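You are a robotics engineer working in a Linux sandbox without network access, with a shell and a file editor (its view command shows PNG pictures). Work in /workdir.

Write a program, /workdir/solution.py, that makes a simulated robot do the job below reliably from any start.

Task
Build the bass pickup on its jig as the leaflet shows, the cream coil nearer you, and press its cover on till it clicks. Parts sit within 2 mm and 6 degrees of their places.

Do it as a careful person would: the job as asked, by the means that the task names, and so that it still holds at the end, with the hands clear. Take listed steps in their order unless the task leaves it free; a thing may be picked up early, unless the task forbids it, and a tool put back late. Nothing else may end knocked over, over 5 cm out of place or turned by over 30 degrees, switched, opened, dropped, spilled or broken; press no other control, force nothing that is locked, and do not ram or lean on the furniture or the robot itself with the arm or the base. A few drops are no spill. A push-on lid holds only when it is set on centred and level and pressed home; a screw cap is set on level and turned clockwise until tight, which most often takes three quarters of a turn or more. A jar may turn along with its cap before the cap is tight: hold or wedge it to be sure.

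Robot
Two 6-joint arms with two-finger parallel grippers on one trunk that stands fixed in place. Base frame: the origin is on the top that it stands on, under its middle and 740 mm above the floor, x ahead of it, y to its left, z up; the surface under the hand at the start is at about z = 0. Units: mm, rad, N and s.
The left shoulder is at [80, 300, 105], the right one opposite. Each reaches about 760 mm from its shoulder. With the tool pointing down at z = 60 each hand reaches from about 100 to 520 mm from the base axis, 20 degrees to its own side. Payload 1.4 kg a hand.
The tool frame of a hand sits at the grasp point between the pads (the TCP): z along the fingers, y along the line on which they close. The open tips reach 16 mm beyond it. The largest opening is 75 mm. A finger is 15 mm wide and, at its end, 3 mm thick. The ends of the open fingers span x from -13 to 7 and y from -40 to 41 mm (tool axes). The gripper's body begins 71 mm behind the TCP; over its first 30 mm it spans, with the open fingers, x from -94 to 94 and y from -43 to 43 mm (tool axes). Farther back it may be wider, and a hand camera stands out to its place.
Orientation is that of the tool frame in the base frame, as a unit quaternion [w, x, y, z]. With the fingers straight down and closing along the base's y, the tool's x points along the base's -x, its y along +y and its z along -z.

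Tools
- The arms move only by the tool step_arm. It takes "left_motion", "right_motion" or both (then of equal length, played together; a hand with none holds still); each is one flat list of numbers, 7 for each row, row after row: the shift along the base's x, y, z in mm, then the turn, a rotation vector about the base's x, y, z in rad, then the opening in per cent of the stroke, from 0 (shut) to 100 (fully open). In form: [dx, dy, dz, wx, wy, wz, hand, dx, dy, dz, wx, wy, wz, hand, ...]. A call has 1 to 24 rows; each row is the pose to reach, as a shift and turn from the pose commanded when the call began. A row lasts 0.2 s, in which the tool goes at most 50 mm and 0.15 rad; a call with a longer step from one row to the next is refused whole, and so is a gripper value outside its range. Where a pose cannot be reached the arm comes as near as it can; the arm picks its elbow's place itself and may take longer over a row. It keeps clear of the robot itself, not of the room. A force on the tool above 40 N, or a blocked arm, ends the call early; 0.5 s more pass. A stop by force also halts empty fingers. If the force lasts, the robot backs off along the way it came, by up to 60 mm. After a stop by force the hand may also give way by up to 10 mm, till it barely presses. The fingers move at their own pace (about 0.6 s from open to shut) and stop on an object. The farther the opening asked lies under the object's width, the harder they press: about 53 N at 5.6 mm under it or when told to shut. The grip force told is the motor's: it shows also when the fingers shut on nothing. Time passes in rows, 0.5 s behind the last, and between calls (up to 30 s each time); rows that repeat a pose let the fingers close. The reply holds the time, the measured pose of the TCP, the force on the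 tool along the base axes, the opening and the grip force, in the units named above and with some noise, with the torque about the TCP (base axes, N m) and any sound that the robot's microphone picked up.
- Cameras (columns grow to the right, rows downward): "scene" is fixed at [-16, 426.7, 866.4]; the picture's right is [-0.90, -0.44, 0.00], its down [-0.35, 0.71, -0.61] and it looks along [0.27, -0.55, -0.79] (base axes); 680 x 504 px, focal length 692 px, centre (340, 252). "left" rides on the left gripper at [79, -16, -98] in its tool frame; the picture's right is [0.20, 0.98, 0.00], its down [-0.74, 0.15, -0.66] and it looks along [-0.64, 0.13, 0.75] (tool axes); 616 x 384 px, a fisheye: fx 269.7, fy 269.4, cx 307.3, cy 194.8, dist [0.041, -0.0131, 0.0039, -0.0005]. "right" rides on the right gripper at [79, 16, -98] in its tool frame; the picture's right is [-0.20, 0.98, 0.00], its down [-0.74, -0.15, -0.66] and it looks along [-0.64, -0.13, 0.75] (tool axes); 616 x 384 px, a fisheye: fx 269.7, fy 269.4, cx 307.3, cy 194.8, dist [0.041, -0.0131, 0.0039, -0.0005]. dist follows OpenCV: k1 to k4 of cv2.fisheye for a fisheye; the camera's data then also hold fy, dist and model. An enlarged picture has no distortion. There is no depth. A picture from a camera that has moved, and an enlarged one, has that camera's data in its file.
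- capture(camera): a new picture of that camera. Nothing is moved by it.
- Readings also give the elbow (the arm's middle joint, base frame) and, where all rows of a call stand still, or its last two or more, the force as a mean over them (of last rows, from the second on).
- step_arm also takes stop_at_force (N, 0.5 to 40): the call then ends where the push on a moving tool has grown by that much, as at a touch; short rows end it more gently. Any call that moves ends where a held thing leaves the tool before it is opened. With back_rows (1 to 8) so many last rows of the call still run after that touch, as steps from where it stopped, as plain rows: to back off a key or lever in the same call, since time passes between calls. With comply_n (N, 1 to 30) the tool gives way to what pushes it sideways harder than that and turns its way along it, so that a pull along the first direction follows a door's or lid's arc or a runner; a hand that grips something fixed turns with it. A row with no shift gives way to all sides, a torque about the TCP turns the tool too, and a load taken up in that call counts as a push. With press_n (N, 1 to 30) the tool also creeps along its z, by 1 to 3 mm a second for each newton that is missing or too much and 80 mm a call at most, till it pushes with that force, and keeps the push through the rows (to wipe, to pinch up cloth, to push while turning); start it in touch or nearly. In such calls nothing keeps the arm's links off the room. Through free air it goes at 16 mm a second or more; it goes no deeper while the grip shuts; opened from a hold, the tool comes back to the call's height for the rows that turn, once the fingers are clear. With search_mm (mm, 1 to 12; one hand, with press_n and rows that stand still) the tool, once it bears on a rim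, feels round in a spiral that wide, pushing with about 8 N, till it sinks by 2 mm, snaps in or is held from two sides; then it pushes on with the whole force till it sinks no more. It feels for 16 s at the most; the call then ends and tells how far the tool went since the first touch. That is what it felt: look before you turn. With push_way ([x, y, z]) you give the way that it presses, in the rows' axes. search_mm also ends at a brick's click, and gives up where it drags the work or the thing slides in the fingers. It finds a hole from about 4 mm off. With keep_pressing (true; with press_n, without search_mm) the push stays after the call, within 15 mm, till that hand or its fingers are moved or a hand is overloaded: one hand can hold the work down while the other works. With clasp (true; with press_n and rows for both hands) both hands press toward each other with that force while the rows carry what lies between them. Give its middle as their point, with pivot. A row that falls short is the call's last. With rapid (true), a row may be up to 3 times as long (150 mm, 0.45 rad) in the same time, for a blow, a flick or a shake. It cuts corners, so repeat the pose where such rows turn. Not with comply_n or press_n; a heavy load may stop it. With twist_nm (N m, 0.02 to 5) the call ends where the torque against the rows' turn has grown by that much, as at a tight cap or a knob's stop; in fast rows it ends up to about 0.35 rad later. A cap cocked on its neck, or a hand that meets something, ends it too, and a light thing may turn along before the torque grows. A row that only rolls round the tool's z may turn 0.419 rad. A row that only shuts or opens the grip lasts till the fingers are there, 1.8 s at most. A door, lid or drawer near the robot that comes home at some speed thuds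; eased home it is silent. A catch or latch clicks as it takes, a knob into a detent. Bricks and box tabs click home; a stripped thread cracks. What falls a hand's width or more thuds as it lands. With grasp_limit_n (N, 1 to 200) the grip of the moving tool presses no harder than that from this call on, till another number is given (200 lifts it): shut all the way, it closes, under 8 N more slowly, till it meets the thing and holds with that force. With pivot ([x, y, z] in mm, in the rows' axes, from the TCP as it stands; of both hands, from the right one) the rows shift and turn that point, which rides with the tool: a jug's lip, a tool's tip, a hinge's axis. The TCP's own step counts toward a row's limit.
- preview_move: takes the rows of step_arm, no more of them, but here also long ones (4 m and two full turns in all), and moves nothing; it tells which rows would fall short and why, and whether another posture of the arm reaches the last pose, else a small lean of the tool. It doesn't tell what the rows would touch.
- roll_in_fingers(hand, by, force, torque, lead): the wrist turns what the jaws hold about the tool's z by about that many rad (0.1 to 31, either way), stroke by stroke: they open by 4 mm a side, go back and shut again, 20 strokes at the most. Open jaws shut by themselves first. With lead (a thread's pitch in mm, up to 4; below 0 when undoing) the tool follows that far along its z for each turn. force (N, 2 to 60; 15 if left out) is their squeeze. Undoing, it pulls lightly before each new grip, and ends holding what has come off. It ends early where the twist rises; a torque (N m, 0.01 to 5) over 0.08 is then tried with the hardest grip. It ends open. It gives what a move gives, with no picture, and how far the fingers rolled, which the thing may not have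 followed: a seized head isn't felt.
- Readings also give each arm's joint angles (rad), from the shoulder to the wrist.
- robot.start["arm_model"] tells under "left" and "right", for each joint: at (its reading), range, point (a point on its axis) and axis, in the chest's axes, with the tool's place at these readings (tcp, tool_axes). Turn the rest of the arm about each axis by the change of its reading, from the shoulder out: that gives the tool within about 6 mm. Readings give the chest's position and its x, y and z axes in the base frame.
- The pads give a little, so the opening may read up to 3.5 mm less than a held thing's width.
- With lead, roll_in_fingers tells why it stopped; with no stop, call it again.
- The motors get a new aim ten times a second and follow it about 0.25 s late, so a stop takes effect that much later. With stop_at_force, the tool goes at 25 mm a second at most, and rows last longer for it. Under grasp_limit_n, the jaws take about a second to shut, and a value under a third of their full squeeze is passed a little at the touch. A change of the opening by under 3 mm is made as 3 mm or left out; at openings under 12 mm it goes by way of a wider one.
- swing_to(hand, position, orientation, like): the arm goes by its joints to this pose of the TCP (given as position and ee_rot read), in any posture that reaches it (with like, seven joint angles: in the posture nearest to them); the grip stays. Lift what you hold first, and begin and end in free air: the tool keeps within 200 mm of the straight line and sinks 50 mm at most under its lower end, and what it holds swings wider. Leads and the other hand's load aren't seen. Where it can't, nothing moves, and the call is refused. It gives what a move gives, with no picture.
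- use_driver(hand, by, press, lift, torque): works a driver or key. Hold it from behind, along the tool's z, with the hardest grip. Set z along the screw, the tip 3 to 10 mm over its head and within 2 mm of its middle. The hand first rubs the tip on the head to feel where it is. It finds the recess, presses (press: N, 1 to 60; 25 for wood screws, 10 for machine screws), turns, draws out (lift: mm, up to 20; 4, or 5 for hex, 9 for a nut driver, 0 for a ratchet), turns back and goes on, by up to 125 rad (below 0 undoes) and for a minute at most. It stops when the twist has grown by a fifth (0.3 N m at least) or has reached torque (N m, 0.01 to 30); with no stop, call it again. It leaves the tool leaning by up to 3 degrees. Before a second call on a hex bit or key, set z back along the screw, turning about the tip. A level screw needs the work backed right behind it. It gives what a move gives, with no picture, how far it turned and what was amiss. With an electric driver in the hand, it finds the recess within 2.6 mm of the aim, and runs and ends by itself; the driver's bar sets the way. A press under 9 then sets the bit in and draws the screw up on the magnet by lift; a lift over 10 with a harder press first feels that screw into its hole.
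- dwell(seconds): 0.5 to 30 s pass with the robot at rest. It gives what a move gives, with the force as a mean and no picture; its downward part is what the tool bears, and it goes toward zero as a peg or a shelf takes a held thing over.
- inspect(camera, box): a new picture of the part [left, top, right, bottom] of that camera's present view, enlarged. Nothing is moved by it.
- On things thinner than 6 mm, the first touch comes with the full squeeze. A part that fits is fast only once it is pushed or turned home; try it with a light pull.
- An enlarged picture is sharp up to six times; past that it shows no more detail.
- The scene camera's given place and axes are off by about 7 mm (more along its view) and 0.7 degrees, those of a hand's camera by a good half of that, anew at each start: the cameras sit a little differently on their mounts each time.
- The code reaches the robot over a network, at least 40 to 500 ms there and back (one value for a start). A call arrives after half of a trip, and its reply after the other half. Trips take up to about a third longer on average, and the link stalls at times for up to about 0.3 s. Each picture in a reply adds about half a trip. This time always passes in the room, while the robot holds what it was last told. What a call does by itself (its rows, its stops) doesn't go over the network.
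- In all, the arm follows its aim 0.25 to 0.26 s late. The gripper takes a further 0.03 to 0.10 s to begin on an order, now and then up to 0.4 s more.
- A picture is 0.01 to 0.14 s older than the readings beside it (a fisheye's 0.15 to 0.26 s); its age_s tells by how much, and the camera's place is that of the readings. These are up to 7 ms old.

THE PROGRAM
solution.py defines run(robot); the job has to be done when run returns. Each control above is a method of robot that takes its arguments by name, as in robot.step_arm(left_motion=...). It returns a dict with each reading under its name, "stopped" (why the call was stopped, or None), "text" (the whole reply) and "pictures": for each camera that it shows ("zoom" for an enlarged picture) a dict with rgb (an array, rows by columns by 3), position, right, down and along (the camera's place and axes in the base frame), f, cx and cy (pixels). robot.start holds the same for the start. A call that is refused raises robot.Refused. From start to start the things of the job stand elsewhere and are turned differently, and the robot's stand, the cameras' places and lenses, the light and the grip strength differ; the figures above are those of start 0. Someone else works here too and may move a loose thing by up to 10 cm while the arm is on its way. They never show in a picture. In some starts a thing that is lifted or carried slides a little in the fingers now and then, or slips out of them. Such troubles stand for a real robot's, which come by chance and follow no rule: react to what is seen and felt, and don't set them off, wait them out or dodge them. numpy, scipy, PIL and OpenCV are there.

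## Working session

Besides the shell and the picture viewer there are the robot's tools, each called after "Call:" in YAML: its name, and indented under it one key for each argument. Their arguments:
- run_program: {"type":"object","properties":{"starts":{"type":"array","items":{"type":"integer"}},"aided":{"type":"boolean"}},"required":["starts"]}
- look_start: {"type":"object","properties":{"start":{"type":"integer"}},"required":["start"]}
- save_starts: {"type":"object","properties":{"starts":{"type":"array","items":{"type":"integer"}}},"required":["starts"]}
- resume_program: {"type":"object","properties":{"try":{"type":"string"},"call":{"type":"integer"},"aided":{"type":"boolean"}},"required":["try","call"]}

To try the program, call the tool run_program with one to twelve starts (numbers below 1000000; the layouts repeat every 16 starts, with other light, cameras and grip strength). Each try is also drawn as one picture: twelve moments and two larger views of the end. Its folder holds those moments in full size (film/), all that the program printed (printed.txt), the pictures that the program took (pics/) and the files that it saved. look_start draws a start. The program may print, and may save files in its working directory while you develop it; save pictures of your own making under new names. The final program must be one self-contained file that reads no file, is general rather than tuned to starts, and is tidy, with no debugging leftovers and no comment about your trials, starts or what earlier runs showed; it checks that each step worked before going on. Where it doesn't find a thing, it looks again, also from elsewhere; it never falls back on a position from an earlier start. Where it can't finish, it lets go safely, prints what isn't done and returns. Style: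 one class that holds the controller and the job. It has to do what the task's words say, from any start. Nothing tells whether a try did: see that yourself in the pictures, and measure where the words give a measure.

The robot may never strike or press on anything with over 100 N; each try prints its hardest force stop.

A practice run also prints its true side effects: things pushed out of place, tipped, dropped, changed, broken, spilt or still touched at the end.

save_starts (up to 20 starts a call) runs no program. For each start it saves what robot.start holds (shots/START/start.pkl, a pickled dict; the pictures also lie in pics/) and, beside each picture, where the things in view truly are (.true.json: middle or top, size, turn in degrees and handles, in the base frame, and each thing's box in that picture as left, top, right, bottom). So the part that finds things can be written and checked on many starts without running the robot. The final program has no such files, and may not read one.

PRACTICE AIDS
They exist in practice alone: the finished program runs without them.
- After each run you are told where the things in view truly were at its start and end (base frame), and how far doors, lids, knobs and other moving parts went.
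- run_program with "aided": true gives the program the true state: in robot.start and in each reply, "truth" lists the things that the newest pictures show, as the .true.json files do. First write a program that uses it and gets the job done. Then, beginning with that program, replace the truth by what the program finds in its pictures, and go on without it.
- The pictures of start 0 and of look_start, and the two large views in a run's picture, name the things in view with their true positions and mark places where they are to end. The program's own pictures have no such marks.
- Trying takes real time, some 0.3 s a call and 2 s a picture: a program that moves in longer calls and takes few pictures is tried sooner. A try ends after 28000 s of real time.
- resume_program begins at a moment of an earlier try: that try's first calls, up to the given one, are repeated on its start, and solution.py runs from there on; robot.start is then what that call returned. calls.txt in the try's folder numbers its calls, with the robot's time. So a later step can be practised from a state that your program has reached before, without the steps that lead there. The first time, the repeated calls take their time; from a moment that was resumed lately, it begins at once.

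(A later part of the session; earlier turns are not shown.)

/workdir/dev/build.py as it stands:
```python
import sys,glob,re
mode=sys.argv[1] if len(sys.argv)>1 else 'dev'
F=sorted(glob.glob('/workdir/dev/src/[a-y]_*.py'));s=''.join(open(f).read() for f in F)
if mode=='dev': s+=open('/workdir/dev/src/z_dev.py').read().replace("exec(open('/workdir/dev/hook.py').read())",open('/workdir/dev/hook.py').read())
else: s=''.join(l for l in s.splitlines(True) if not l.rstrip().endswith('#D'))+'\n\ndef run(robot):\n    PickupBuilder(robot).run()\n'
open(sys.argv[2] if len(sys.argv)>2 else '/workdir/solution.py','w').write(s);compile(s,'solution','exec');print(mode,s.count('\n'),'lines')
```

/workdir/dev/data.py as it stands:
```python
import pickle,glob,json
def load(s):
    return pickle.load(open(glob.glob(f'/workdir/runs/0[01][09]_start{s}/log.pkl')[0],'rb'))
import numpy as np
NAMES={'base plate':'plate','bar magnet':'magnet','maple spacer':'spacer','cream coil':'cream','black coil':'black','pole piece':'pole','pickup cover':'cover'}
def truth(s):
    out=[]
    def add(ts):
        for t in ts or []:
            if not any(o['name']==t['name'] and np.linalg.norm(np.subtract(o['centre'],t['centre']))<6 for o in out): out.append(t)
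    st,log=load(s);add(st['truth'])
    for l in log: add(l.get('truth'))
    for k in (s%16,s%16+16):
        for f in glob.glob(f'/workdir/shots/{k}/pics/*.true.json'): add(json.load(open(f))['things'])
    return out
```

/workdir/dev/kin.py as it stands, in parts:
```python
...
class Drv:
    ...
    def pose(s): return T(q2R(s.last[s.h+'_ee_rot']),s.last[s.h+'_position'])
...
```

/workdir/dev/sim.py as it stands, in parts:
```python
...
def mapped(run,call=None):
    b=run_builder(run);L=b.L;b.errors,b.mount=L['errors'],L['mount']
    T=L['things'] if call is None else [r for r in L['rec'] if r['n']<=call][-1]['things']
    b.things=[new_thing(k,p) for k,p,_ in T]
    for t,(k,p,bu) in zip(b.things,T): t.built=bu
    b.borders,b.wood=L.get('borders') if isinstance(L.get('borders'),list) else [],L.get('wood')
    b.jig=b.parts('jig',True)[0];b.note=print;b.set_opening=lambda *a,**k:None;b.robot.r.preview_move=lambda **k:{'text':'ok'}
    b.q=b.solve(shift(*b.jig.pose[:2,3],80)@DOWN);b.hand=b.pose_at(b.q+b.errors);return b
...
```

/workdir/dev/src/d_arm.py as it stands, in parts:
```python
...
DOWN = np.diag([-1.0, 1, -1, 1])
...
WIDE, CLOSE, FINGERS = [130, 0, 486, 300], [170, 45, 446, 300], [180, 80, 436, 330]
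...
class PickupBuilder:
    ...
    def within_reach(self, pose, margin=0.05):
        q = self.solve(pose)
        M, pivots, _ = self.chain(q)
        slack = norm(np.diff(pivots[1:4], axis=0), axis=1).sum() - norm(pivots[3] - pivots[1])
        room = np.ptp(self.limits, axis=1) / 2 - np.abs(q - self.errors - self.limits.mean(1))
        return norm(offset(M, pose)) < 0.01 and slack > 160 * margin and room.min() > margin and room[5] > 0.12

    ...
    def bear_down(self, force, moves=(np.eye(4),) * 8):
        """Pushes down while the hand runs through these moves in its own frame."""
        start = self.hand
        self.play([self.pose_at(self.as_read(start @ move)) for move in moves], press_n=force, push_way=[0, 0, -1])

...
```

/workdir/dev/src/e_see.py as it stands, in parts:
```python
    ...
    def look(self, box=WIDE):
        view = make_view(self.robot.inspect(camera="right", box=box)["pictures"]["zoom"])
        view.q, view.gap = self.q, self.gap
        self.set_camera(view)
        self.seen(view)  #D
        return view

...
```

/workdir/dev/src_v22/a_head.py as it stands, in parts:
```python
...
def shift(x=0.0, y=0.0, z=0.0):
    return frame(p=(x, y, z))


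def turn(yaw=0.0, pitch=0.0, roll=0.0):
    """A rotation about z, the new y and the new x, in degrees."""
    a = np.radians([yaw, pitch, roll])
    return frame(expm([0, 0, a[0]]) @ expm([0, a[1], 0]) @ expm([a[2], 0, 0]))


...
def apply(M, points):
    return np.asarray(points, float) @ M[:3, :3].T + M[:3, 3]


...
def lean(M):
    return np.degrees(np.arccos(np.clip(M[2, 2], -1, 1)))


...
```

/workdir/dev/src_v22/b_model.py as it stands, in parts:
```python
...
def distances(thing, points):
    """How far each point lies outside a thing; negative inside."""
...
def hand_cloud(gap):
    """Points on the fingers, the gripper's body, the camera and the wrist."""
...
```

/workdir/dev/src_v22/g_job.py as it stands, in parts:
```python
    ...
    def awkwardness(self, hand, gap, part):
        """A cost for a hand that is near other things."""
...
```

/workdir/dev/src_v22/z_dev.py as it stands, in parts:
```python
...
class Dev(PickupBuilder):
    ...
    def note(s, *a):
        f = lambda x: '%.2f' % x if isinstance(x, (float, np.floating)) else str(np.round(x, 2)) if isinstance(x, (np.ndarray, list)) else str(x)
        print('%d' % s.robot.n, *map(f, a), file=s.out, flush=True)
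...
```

```bash
cd /workdir; grep -v "None stops so far" runs/041_start38/notes.txt | awk '$1>=44 && $1<=492' | grep -v "doubts\|border\| mat \|found \(pole\|cover\|black\|cream\|spacer\)\|preview\|touch\|\^\|File\|Traceback" | sed -E 's/ +/ /g' | cut -c1-150 | head -150
```

```text
44 fingers 0.97
44 cal 11 [-0.09 0.28 -1.59 0.37 5.74] [-4.58 3.3 -4.89] [ 274.01 -128.95] 1.25
44 found plate 448,-12,16:0.58 293,-108,15:0.09
44 found magnet 384,-11,16:0.65 219,-130,18:0.28 49,83,19:0.16
44 == plate [448.55 -12.44 15.29] 0.28 77.00
44 plan 1.76 9.87 89.09 70 1.00 0 0.00
46 track 0.98 0.52 16.68
48 track 1.00 0.55 17.74
52 felt -1.38 [-0.2 0.3 2.4]
56 down [0.78 1.47 3.43] [-0.1 -0.5 0.8]
57 down [ 0.14 0.34 -0.71] [-2. -1.1 -0.2]
58 grip 53.10 40.10
58 grasp [ 0. 0.71 -0. -0.14 -0. -0.17]
61 held 0.75 [-2.05 -0.06 1.03 -0.05 0.32 -0.38] [0.5 0.62 0.75]
63 held 0.97 [-0.95 0.03 0.16 0.04 -0.27 -0.01] [0.9 0.97 0. ]
63 aim [-0.97 -0.76 39.74 0.2 -0.39 0.39] 1.22
65 held 0.97 [-0.01 0.01 0.07 0.02 -0.06 0.01] [0.97 0. 0. ]
65 aim [ 0.33 -0.13 11.8 -0.47 0.09 -0.11] 0.31
67 at [ 0.37 0.02 4.62 -0.08 -0.12 0.18] [0.3 0.1 3.6]
67 HEIGHT 4.62 3.80 [0.3 0.1 3.6]
69 held 0.97 [-0.02 -0.02 0.03 0. 0.04 -0.02] [0.97 0. 0. ]
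69 aim [-0.13 0.32 8.26 -0.07 -0.05 0.15] 0.42
71 held 0.95 [-0.01 0.01 0.02 0.01 0.02 0.01] [0.95 0. 0. ]
71 aim [ 0.89 0.21 12.25 0.4 0.02 -0.25] 0.94
73 held 0.98 [-0. 0. 0. -0. 0. 0.01] [0.98 0. 0. ]
73 aim [-0.5 0.43 10.4 -0.13 0.07 -0.15] 0.61
75 at [ 0.38 0.23 5.01 -0.15 -0.09 0.17] [0.2 0.1 4. ]
75 HEIGHT 5.01 3.80 [0.2 0.1 4. ]
77 held 0.98 [-0.01 -0.01 -0.02 -0.05 0.08 -0.01] [0.98 0. 0. ]
77 aim [ 0.31 -0.13 8.78 -0.27 0.17 0.22] 0.36
79 at [-0.23 0.13 4.49 0.14 0.11 0.18] [-0.6 -2.5 2.6]
79 HEIGHT 4.49 3.80 [-0.6 -2.5 2.6]
81 held 0.99 [ 0. 0.05 -0.01 0.04 0.02 -0.17] [0.99 0. 0. ]
81 aim [ 0.04 -0.24 7.7 0.24 0.09 -0.02] 0.29
83 at [ 0.47 0.39 4.82 -0.15 -0.17 0.02] [1.1 0.5 2.8]
83 HEIGHT 4.82 3.80 [1.1 0.5 2.8]
84 SETBACK the plate does not go into its seat 
91 == plate [447.3 -10.17 16.9 ] 0.27 202.40
93 plan 3.04 10.24 88.81 70 1.00 0 0.00
95 track 0.97 0.63 18.00
97 track 1.00 0.50 17.24
100 felt -1.17 [1.6 1.3 2.7]
104 down [-0.66 0.6 0.52] [-0.4 0.1 1. ]
105 grip 53.10 40.40
105 grasp [ 0. 0.27 -0. -0.15 -0. -0.23]
106 !! stopped in row 3 (right hand): the held thing left the tool; the commanded pose is now the measured one stopped in row 3 (right hand): the held
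106 SETBACK the plate slipped out of the fingers 
146 found plate 450,-9,16:0.59 404,-254,17:0.06 389,-239,32:0.05
146 found magnet 382,-10,17:0.63 513,-193,18:0.27 522,-118,15:0.23
146 == plate [450.7 -9.35 15.37] 0.35 299.00
146 plan 3.04 10.08 90.36 70 1.00 0 0.00
148 track 0.98 0.67 17.74
150 track 1.00 0.49 17.79
155 felt -1.36 [2.8 1.5 2.9]
159 down [-1.16 -0.98 0.47] [1.5 0.8 0. ]
160 grip 0.00 4.80
161 SETBACK the fingers did not close on the plate 
200 found plate 440,-9,16:0.33 433,-13,22:0.09 431,-14,35:0.05
200 found magnet 382,-11,18:0.72 514,-193,17:0.26 521,-117,16:0.21
200 == plate [440.64 -9.37 15.34] 0.27 431.90
200 plan 1.77 10.02 87.78 70 1.00 0 0.00
202 track 0.97 0.55 16.85
204 track 0.99 0.50 17.77
208 felt -1.17 [2.1 1. 3.2]
212 down [1.03 0.26 2.73] [1.1 1.3 0.7]
213 down [-0.03 -0.47 -2.57] [2. 2.3 0.2]
214 down [-0.01 0.25 -1.46] [ 0.8 -0.1 -1.2]
215 grip 53.10 41.10
215 grasp [ 0. 1.34 -0. 0.37 0. -0.03]
217 held 0.99 [-0.95 -0.08 0.42 -0.09 -0.31 0.1 ] [0.77 0.99 0. ]
219 held 0.97 [-0.04 0.03 0.09 0.01 0.04 0.04] [0.97 0. 0. ]
219 aim [ 1.11 0.2 36.08 0.25 0.04 -0.03] 1.10
221 held 0.99 [-0.05 -0.02 0.05 0. 0.07 -0.04] [0.99 0. 0. ]
221 aim [ 0.36 0.49 11.21 -0.11 0.38 -0.07] 0.51
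223 at [ 0.54 0.32 -0.14 0.01 -0.08 0.68] [-0.6 0. 0.6]
223 HEIGHT -0.13 3.80 [-0.6 0. 0.6]
229 SEAT [-0.02 0.38 0.53 -0.48 -0. -0. ] 0.38 0.76 [0.99 0.99 0.98 0.72]
229 == magnet [382.96 -11.53 15.16] 0.25 515.30
229 plan 0.27 0.25 89.36 28 0.00 0 0.00
231 track 0.89 0.07 17.91
233 track 0.95 0.07 18.57
237 felt -1.62 [1.3 3.3 4.3]
241 down [-0.59 -0.1 0.14] [-0.7 -0.8 1.2]
242 grip 11.20 34.60
242 grasp [ 0. -0.09 0. -0.4 -0. -0.01]
243 !! stopped in row 4 (right hand): the held thing left the tool; the commanded pose is now the measured one stopped in row 4 (right hand): the held
243 SETBACK the magnet slipped out of the fingers 
281 found magnet 385,-13,14:0.62 T539,-278,5:0.24 T554,-25,4:0.23
281 == magnet [385. -13.8 11.21] 0.24 611.40
281 plan 0.30 0.24 95.65 28 0.00 0 0.00
283 track 0.76 0.01 12.03
285 track 0.97 0.09 16.79
288 felt 0.13 [-0.3 -0.4 2.3]
292 down [-0.72 -0.45 1.26] [0.9 0.6 0.5]
293 down [ 0.12 -0.66 -0.72] [ 0.1 -0.8 -0.1]
294 down [1.25 0.86 1.49] [-3. -3. 0.1]
295 down [-0.31 -0.74 -1.33] [-0.6 -0.7 -0.4]
296 down [0.18 0.78 1.27] [-3.5 -3.6 -1.1]
297 down [-0.54 0.05 0.47] [-0.4 -0.9 0.9]
298 grip 10.90 32.90
298 grasp [ 0. -0.78 0. -0.07 0. 0.08]
299 !! stopped in row 4 (right hand): the held thing left the tool; the commanded pose is now the measured one stopped in row 4 (right hand): the held
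299 SETBACK the magnet slipped out of the fingers 
337 found magnet 394,-11,10:0.33 550,-199,2:0.21 549,-83,55:0.14
337 == magnet [394.02 -11.33 7.23] 3.10 740.20
337 plan 0.82 3.10 -68.66 28 0.00 0 0.00
339 track 0.95 0.10 9.10
341 track 0.68 0.01 9.89
341 SETBACK the magnet is not where it was seen 
379 found magnet 379,-23,28:0.24 549,-83,55:0.23 393,-11,12:0.20
416 found magnet 385,-18,20:0.35 393,-11,13:0.24 T333,283,5:0.23
416 == magnet [385.56 -18.3 17.05] 3.47 942.40
416 plan 0.39 3.47 -71.36 28 0.00 0 0.00
418 track 0.96 0.13 8.90
418 plan 0.39 0.13 113.23 28 0.00 0 0.00
421 track 0.82 0.05 6.44
423 track 0.77 0.01 6.07
425 felt 4.30 [-0.9 0.3 2.9]
429 down [0.35 0.43 1.96] [0.5 0.5 0.1]
430 down [-0.92 -0.68 -1.43] [2.7 2.4 0.1]
431 down [ 0.03 0.61 -0.22] [-1.3 -1.6 -0.1]
432 grip 11.20 34.30
432 grasp [ 0. 1.26 0. 0.24 0. -0.03]
434 held 1.00 [-0.1 -0. 4.78 0.01 -6.72 0.03] [0.75 0.69 1. ]
440 jig 4.03
443 held 1.00 [-0.06 -0.09 0.06 0.12 0.02 0.13] [1. 0. 0.]
443 aim [ 1.37 -1.24 36.23 0.19 3.55 0.01] 2.14
445 held 0.85 [-0.72 -0.06 0.02 0.09 -0.29 0.1 ] [0.85 0.85 0.94]
445 aim [-0.78 2.31 7.42 -0.14 -0.4 -0.15] 2.41
447 held 0.88 [-0. -0.02 0.02 0.05 -0.1 0. ] [0.88 0.63 0. ]
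447 aim [-0.16 0.46 5.93 0.28 0.07 0.2 ] 0.59
453 HEIGHT -0.17 0.80 [-0.8 -0.4 3.6]
459 SEAT [ 0.88 0.17 0.65 -0.18 1.29 0.37] 0.93 1.44 [0.96 0.94 0.94 0.95 0.88 0.94 0.94 0.94 0.81 0.96 0.98 0.98]
466 jig 0.69
473 press 8 [-0.2 2.42 -0.39] [0.6 2.3 8.6]
475 FELT 0.33
481 jig -0.34
488 press 8 [1.73 1.56 0.65] [0.8 0.7 8.8]
490 FELT 0.24
491 == spacer [ 470.85 -131.15 13.78] 0.29 1145.30
492 plan 0.56 0.29 -90.58 21 0.00 0 0.00
```

```bash
cd /workdir; grep -h "SETBACK.*slipped" $(ls runs/0{2,3}*/notes.txt | grep -v "runs/03[789]") | sed -E 's/^[0-9]+ SETBACK( at seat)? //' | cut -c1-40 | sort | uniq -c; ls -d runs/0{2,3}* | grep -v "runs/03[789]" | wc -l
```

```text
      1 the black coil slipped out of the finger
      1 the cover slipped out of the fingers 
      1 the cream coil slipped out of the finger
      3 the magnet slipped out of the fingers
      2 the magnet slipped out of the fingers 
      2 the plate slipped out of the fingers
      4 the plate slipped out of the fingers 
      1 the pole slipped out of the fingers
      1 the pole slipped out of the fingers 
40
```

```bash
cd /workdir; python3 dev/show.py -s780 041_38 61 81 217 221
```

```text
(no output)
```

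View /workdir/v/s.png

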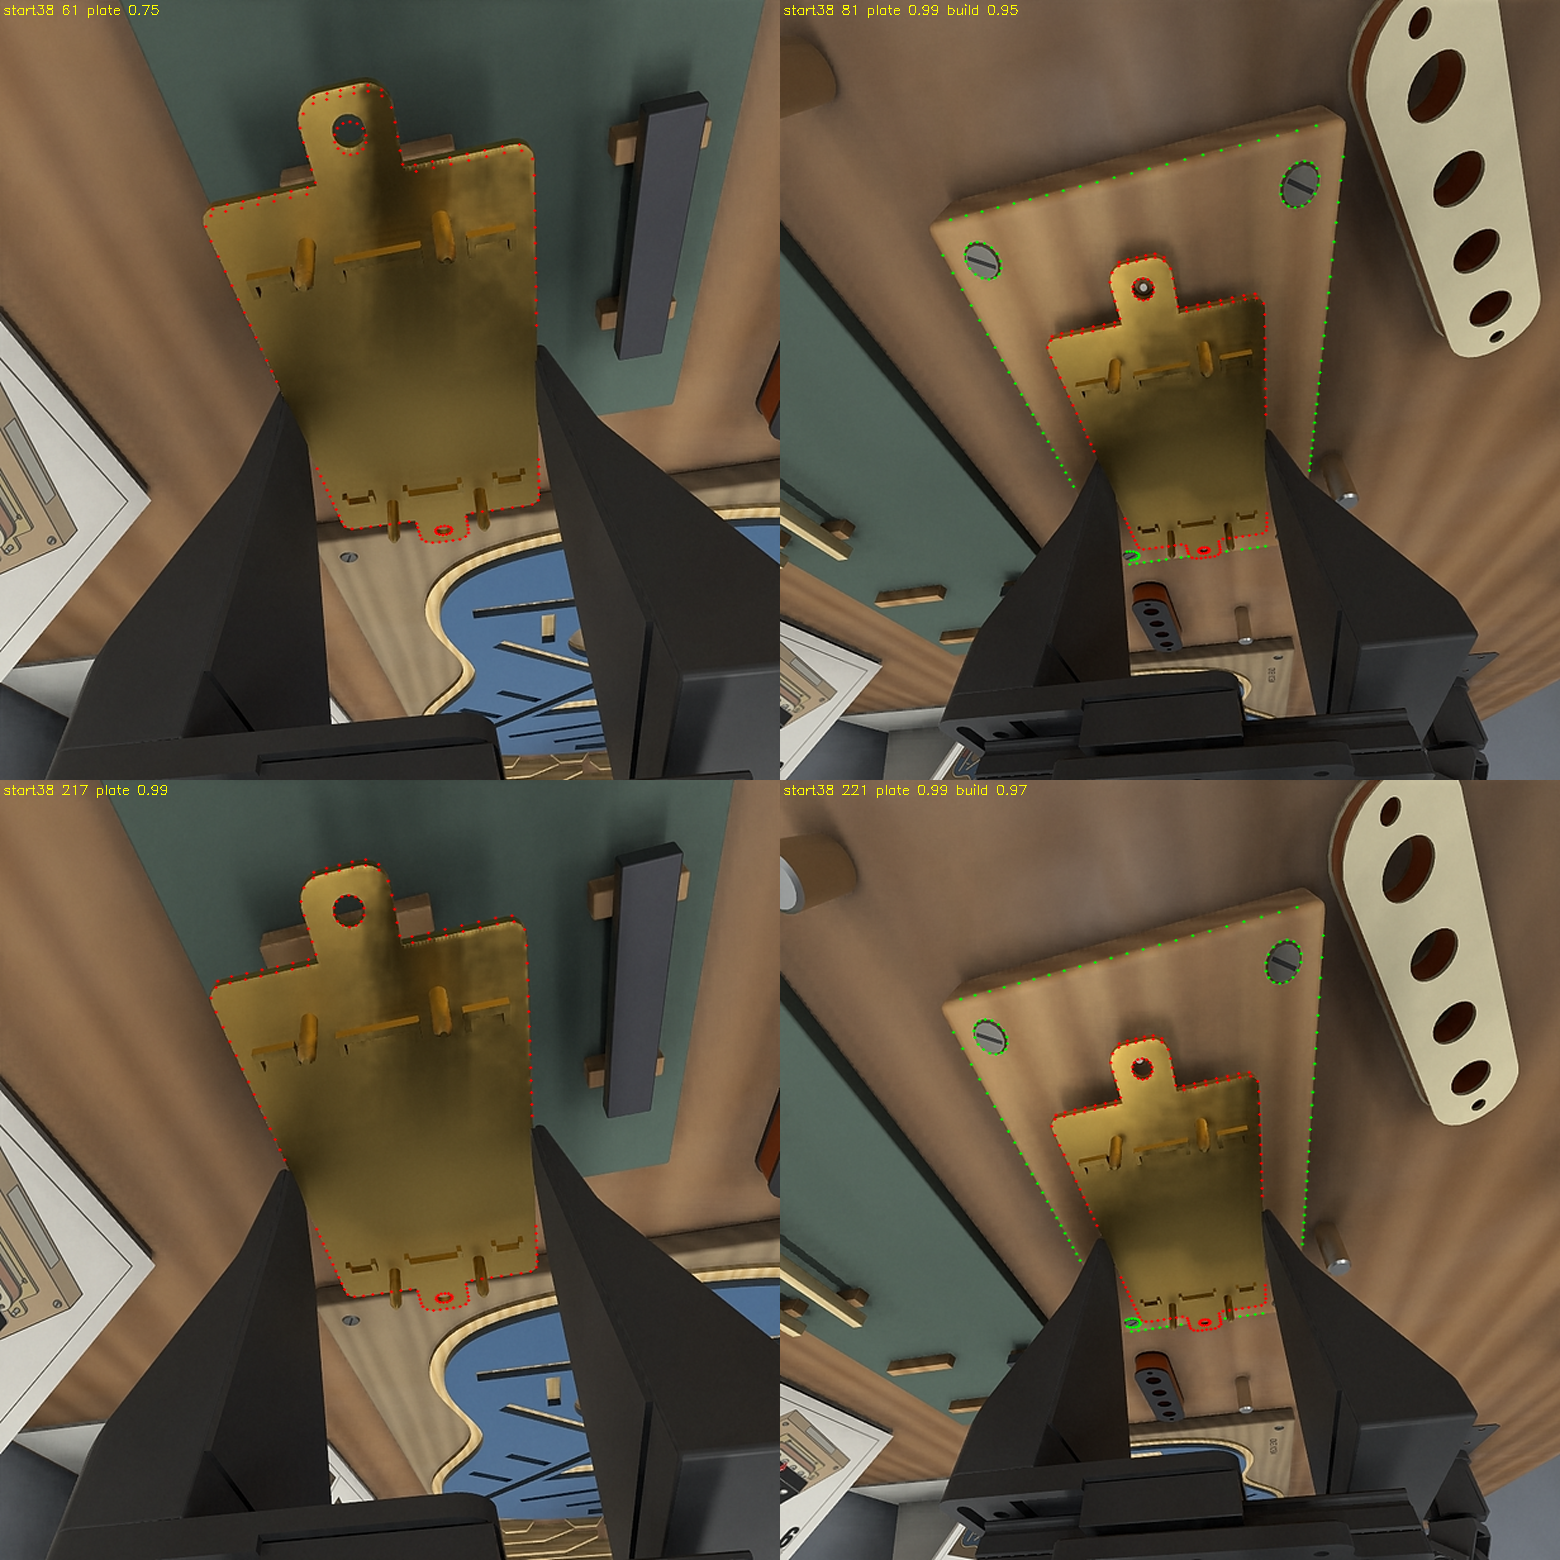

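```bash
cd /workdir; cat > dev/hook.py <<'E'
class Hook(Dev):
    def truth(s,tag):
        r=s.robot.inspect(camera="right",box=WIDE)
        for t in r.get('truth',[]):
            if t['name'] in('base plate',) or 'jig' in t['name']: s.note(tag,t['name'],t['centre'],t['foot_top_z'],t['yaw'],'hand',s.hand[:3,3],'part',s.held.pose[:3,3])
    def run(s):
        p=s.held; s.note('grasp',p.grasp[:3,3],180-lean(s.hand)); s.truth('A')
        s.look(CLOSE)
        s.bear_down(3); s.truth('B')
        s.bear_down(6); s.truth('C'); s.look(CLOSE)
        s.bear_down(10); s.truth('D'); s.look(CLOSE)
RESUME=('041_38',67)
E
python3 dev/build.py dev; sed -n 64,69p runs/041_start38/calls.txt
```

```text
dev 2046 lines
64 142.7 s step_arm
65 143.1 s inspect
66 144.9 s step_arm
67 150.7 s step_arm
68 152.2 s step_arm
69 152.5 s inspect
```

Call:
resume_program:
  try: "runs/041_start38"
  call: 67
  aided: true

```text
start 38: the program ran to its end; ended at 163 s after 10 calls; force stops 0; side effects: bp base is still touched; picture: runs/042_start38/film.png
truly, at the start (base frame, mm): base plate middle [439.0, -14.0, 22.0], turned -90.0 degrees; bar magnet middle [374.0, -14.0, 18.0], turned -90.0 degrees; maple spacer middle [463.0, -132.0, 18.0], turned -90.0 degrees; maple spacer middle [429.0, -132.0, 18.0], turned -90.0 degrees; cream coil middle [190.0, -182.0, 7.0], turned 120.0 degrees; black coil middle [311.0, 37.0, 7.0], turned -91.0 degrees; pole piece middle [274.0, -281.0, 12.0], turned -57.0 degrees; pole piece middle [445.0, -384.0, 12.0], turned -14.0 degrees; pole piece middle [407.0, -371.0, 12.0], turned -140.0 degrees; pole piece middle [326.0, -232.0, 12.0], turned -171.0 degrees; pole piece middle [254.0, 47.0, 12.0], turned -49.0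 degrees; pole piece middle [209.0, -92.0, 12.0], turned -104.0 degrees; pole piece middle [517.0, -159.0, 12.0], turned 36.0 degrees; pole piece middle [175.0, -311.0, 12.0], turned 119.0 degrees; pickup cover middle [67.0, -108.0, 11.0], turned -36.0 degrees; guitar polish bottle middle [399.0, -468.0, 45.0], turned -90.0 degrees
truly, at the end (base frame, mm): base plate middle [267.0, -132.0, 30.0], turned -90.0 degrees; bar magnet middle [374.0, -14.0, 18.0], turned -90.0 degrees; maple spacer middle [463.0, -132.0, 18.0], turned -90.0 degrees; maple spacer middle [429.0, -132.0, 18.0], turned -90.0 degrees; cream coil middle [190.0, -182.0, 7.0], turned 120.0 degrees; black coil middle [311.0, 37.0, 7.0], turned -91.0 degrees; pole piece middle [274.0, -281.0, 12.0], turned -57.0 degrees; pole piece middle [407.0, -371.0, 12.0], turned -140.0 degrees; pole piece middle [326.0, -232.0, 12.0], turned -171.0 degrees; pole piece middle [254.0, 47.0, 12.0], turned -49.0 degrees; pole piece middle [209.0, -92.0, 12.0], turned -104.0 degrees; pole piece middle [517.0, -159.0, 12.0], turned 36.0 degrees; pole piece middle [175.0, -311.0, 12.0], turned 119.0 degrees; pickup cover middle [67.0, -108.0, 11.0], turned -36.0 degrees; pickup parts board middle [417.0, -132.0, 8.0], turned -90.0 degrees; short tone bar middle [279.0, 593.0, 7.0], turned 0.0 degrees
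```

```bash
cd /workdir; cut -c1-250 runs/042_start38/notes.txt
```

```text
67 grasp [ 2.75 -0.03 -4.48] 10.25
68 A base plate [ 267. -132.   30.] [22. 37.] -90.00 hand [ 273.1  -125.11   19.04] part [ 273.12 -128.61   22.96]
71 B base plate [ 267. -132.   30.] [22. 37.] -90.00 hand [ 273.1  -125.21   19.14] part [ 273.12 -128.72   23.06]
73 C base plate [ 267. -132.   30.] [22. 37.] -90.00 hand [ 273.1  -125.21   19.04] part [ 273.12 -128.72   22.96]
76 D base plate [ 267. -132.   30.] [22. 37.] -90.00 hand [ 272.9  -125.31   18.74] part [ 272.92 -128.82   22.66]
77 END t 161.20
```

```bash
cd /workdir; python3 dev/show.py -s520 041_38 339 341 423 041_35 134 136 041_40 136
```

```text
(no output)
```

View /workdir/v/s.png

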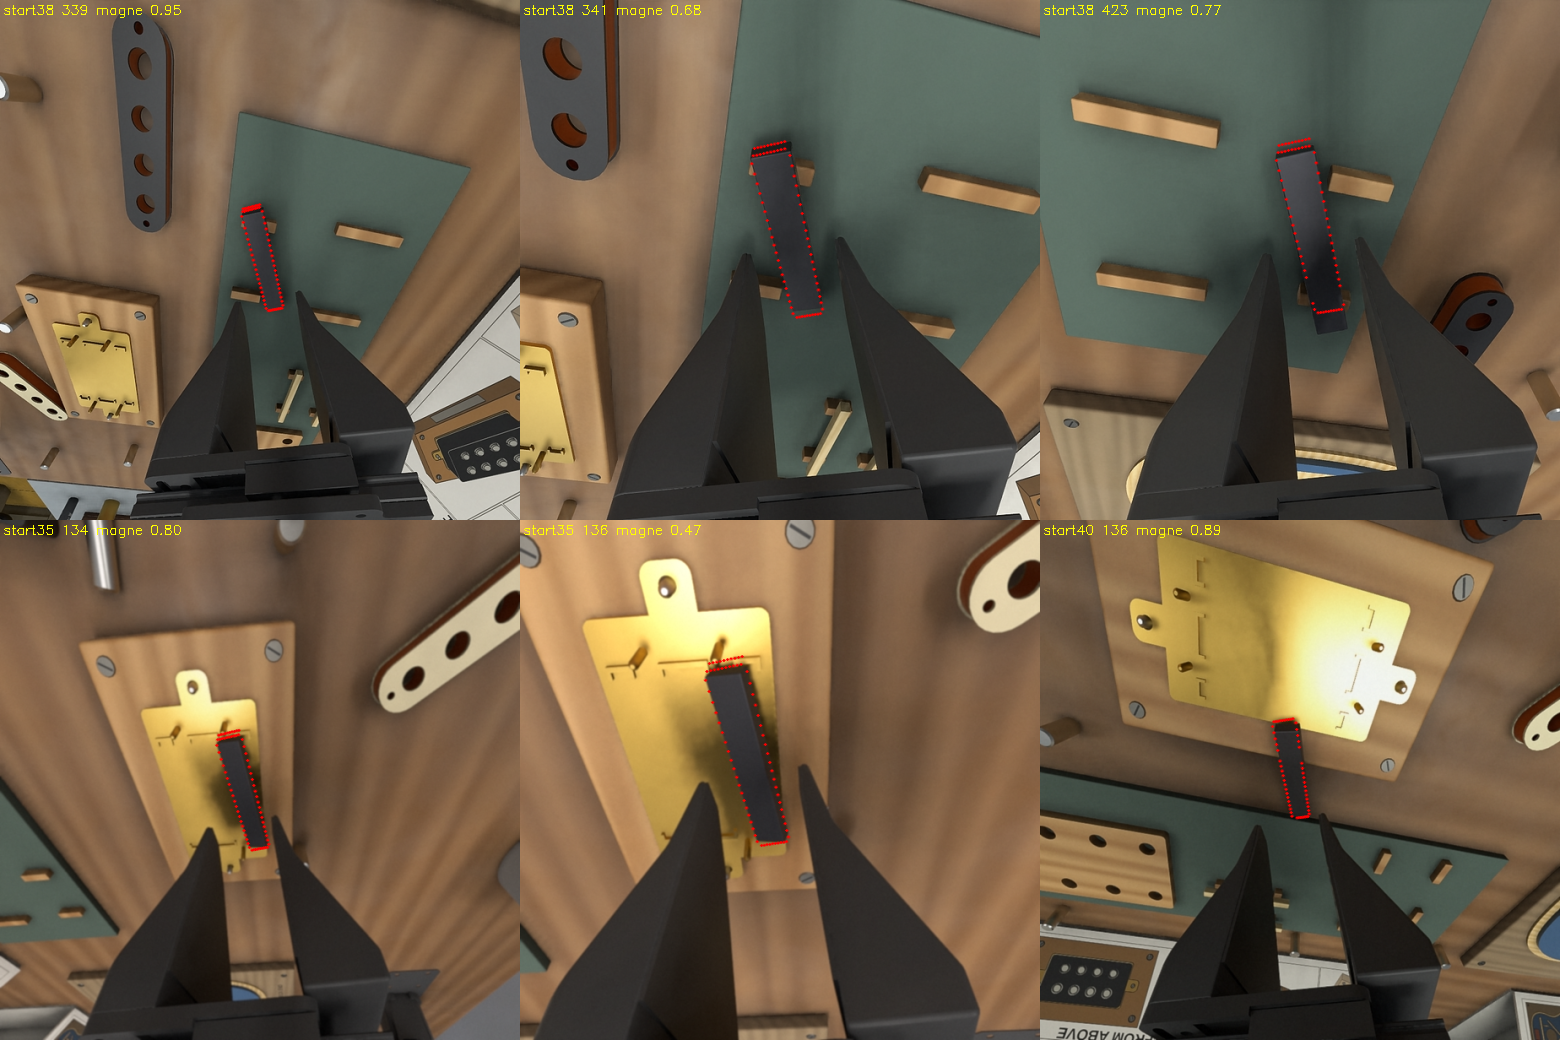

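```bash
cd /workdir; grep -h "found cream" runs/041_start45/notes.txt runs/038_start45/notes.txt | cut -c1-120; python3 dev/show.py -s400 041_45 $(python3 -c "
import pickle
L=pickle.load(open('runs/041_start45/log.pkl','rb'));print(*[r['n'] for r in L['rec'] if r['n']<=586][-18:][3:11],*[r['n'] for r in L['rec'] if r['n']<=586][-4:])")
```

```text
44 found cream coil 293,30,6:0.08 327,115,9:0.06
201 found cream coil 289,31,12:0.23 349,116,6:0.08 288,50,12:0.07
302 found cream coil 289,30,10:0.23 290,11,8:0.08
431 found cream coil 289,31,12:0.24 289,49,8:0.07 291,11,9:0.07
526 found cream coil 290,31,12:0.25 289,50,8:0.08
586 found cream coil 289,30,11:0.21 329,117,6:0.07 289,47,7:0.06
623 found cream coil 289,30,9:0.26 290,-1,17:0.07 289,44,12:0.06
44 found cream coil
118 found cream coil 290,31,11:0.35 289,50,12:0.12 291,12,8:0.07
276 found cream coil 289,31,11:0.25 290,13,9:0.07 287,46,9:0.07
318 found cream coil 289,31,11:0.31 289,49,12:0.09 290,12,9:0.07
430 found cream coil 290,30,10:0.24 286,23,13:0.14 289,49,14:0.09
571 found cream coil 290,31,9:0.37 289,49,12:0.09 291,11,8:0.07
626 found cream coil T215,-127,14:0.22 T215,-143,14:0.21 226,-140,35:0.19
651 found cream coil T356,188,0:0.21 230,-138,27:0.19 T359,177,10:0.18
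681 found cream coil T215,-124,14:0.30 T214,-141,14:0.27 226,-141,36:0.17
709 found cream coil T214,-142,14:0.25 226,-141,35:0.20 T324,127,2:0.20
```

View /workdir/v/s.png

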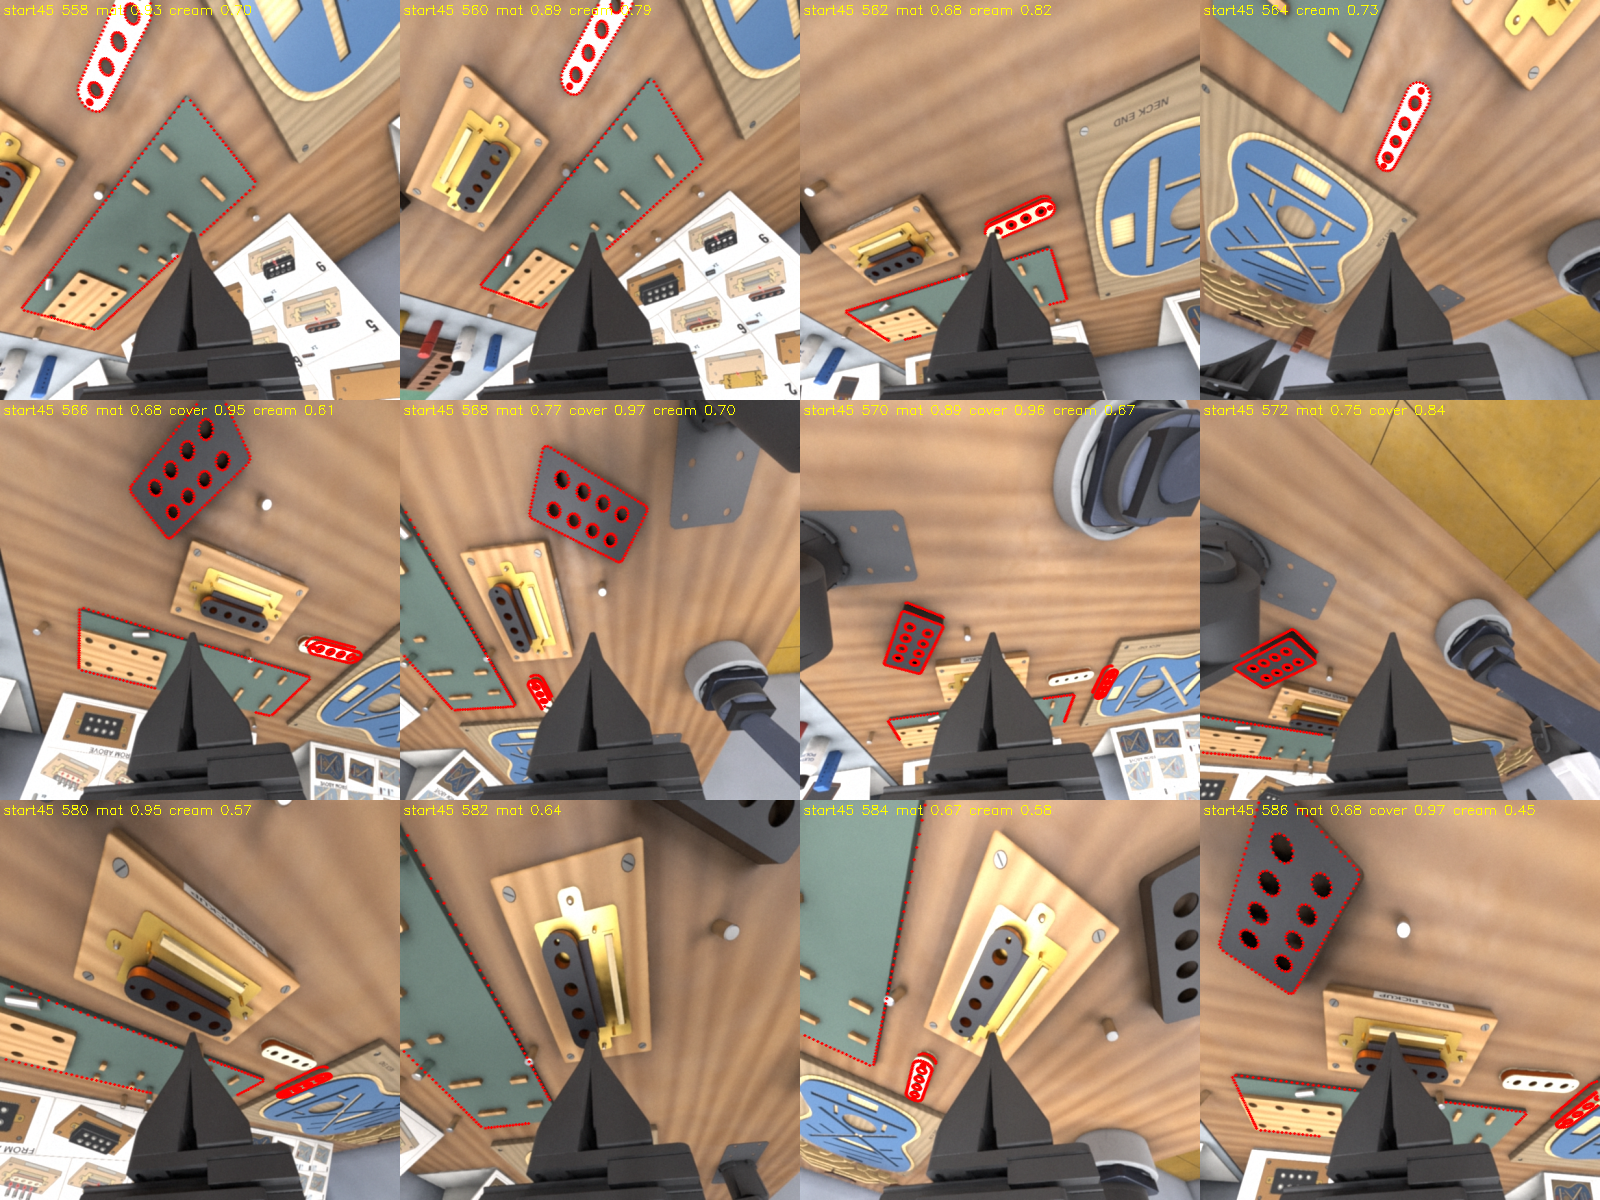

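```bash
cd /workdir; grep -h "found pole" runs/041_start45/notes.txt runs/041_start46/notes.txt | grep -oE "^[0-9]+|3[4-9][0-9],-2[3-9][0-9],[0-9]+:[0-9.]+" | paste -sd' ' ; cat > dev/d7.py <<'E'
exec(open('/workdir/dev/sim.py').read())
for run,call,spot in(('041_45',213,shift(299.9,-270.1)@turn(-60)),('041_45',314,shift(299.9,-290.1)@turn(-60)),('041_46',371,shift(300,-330.1)@turn(-60)),('041_46',536,shift(340,-350.1)@turn(-60)),('041_46',754,shift(364,-352)@turn(-120))):
    b=mapped(run,call)
    for tilt in(-30,42):
        for yaw in(0,180):
            hand=spot@turn(yaw)@shift(0,-1,3.6)@turn(90,-tilt)@DOWN
            if not b.within_reach(hand): continue
            P=apply(hand,hand_cloud(75))
            d=sorted((distances(t,P).min().round(1),t.kind,*t.pose[:2,3].round()) for t in b.things if t.kind not in('spacer',) and not t.kind.startswith('spacer'))[:3]
            print(run,call,tilt,yaw,round(b.awkwardness(hand,75,None),1),[tuple(map(str,x)) for x in d])
E
python3 dev/d7.py
```

```text
44 356,-255,20:0.38 201 356,-255,20:0.37 302 352,-241,12:0.38 431 352,-242,12:0.37 526 352,-242,12:0.38 586 352,-242,12:0.37 623 352,-241,12:0.36 721 352,-242,12:0.38 45 140 262 319 523 399,-265,12:0.32 663 744 863 399,-266,12:0.31 375,-263,27:0.10
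041_45 213 -30 0 34.7 [('0.7', 'mat', '410.0', '-136.0'), ('0.9', 'bench', '0.0', '0.0'), ('5.2', 'jig', '260.0', '-135.0')]
041_45 213 42 0 0.9 [('-0.3', 'bench', '0.0', '0.0'), ('20.6', 'cover', '165.0', '-229.0'), ('20.7', 'jig', '260.0', '-135.0')]
041_45 314 -30 0 34.6 [('0.7', 'mat', '410.0', '-136.0'), ('0.9', 'bench', '0.0', '0.0'), ('9.4', 'pole', '356.0', '-253.0')]
041_45 314 42 0 0.9 [('-0.3', 'bench', '0.0', '0.0'), ('21.8', 'mat', '410.0', '-136.0'), ('26.2', 'cover', '166.0', '-229.0')]
041_46 371 -30 0 47.9 [('-3.5', 'mat', '339.0', '-99.0'), ('0.9', 'bench', '0.0', '0.0'), ('5.3', 'pole', '400.0', '-278.0')]
041_46 371 42 0 2.0 [('-0.3', 'bench', '0.0', '0.0'), ('3.1', 'cover', '221.0', '-327.0'), ('3.7', 'mat', '339.0', '-99.0')]
041_46 536 -30 0 16.2 [('0.9', 'bench', '0.0', '0.0'), ('0.9', 'mat', '339.0', '-99.0'), ('7.3', 'pole', '402.0', '-277.0')]
041_46 536 42 0 1.1 [('-0.3', 'bench', '0.0', '0.0'), ('9.9', 'cover', '222.0', '-327.0'), ('22.1', 'mat', '339.0', '-99.0')]
041_46 754 42 0 73.1 [('-0.3', 'bench', '0.0', '0.0'), ('-0.3', 'cover', '222.0', '-326.0'), ('10.2', 'pole', '225.0', '-245.0')]
```

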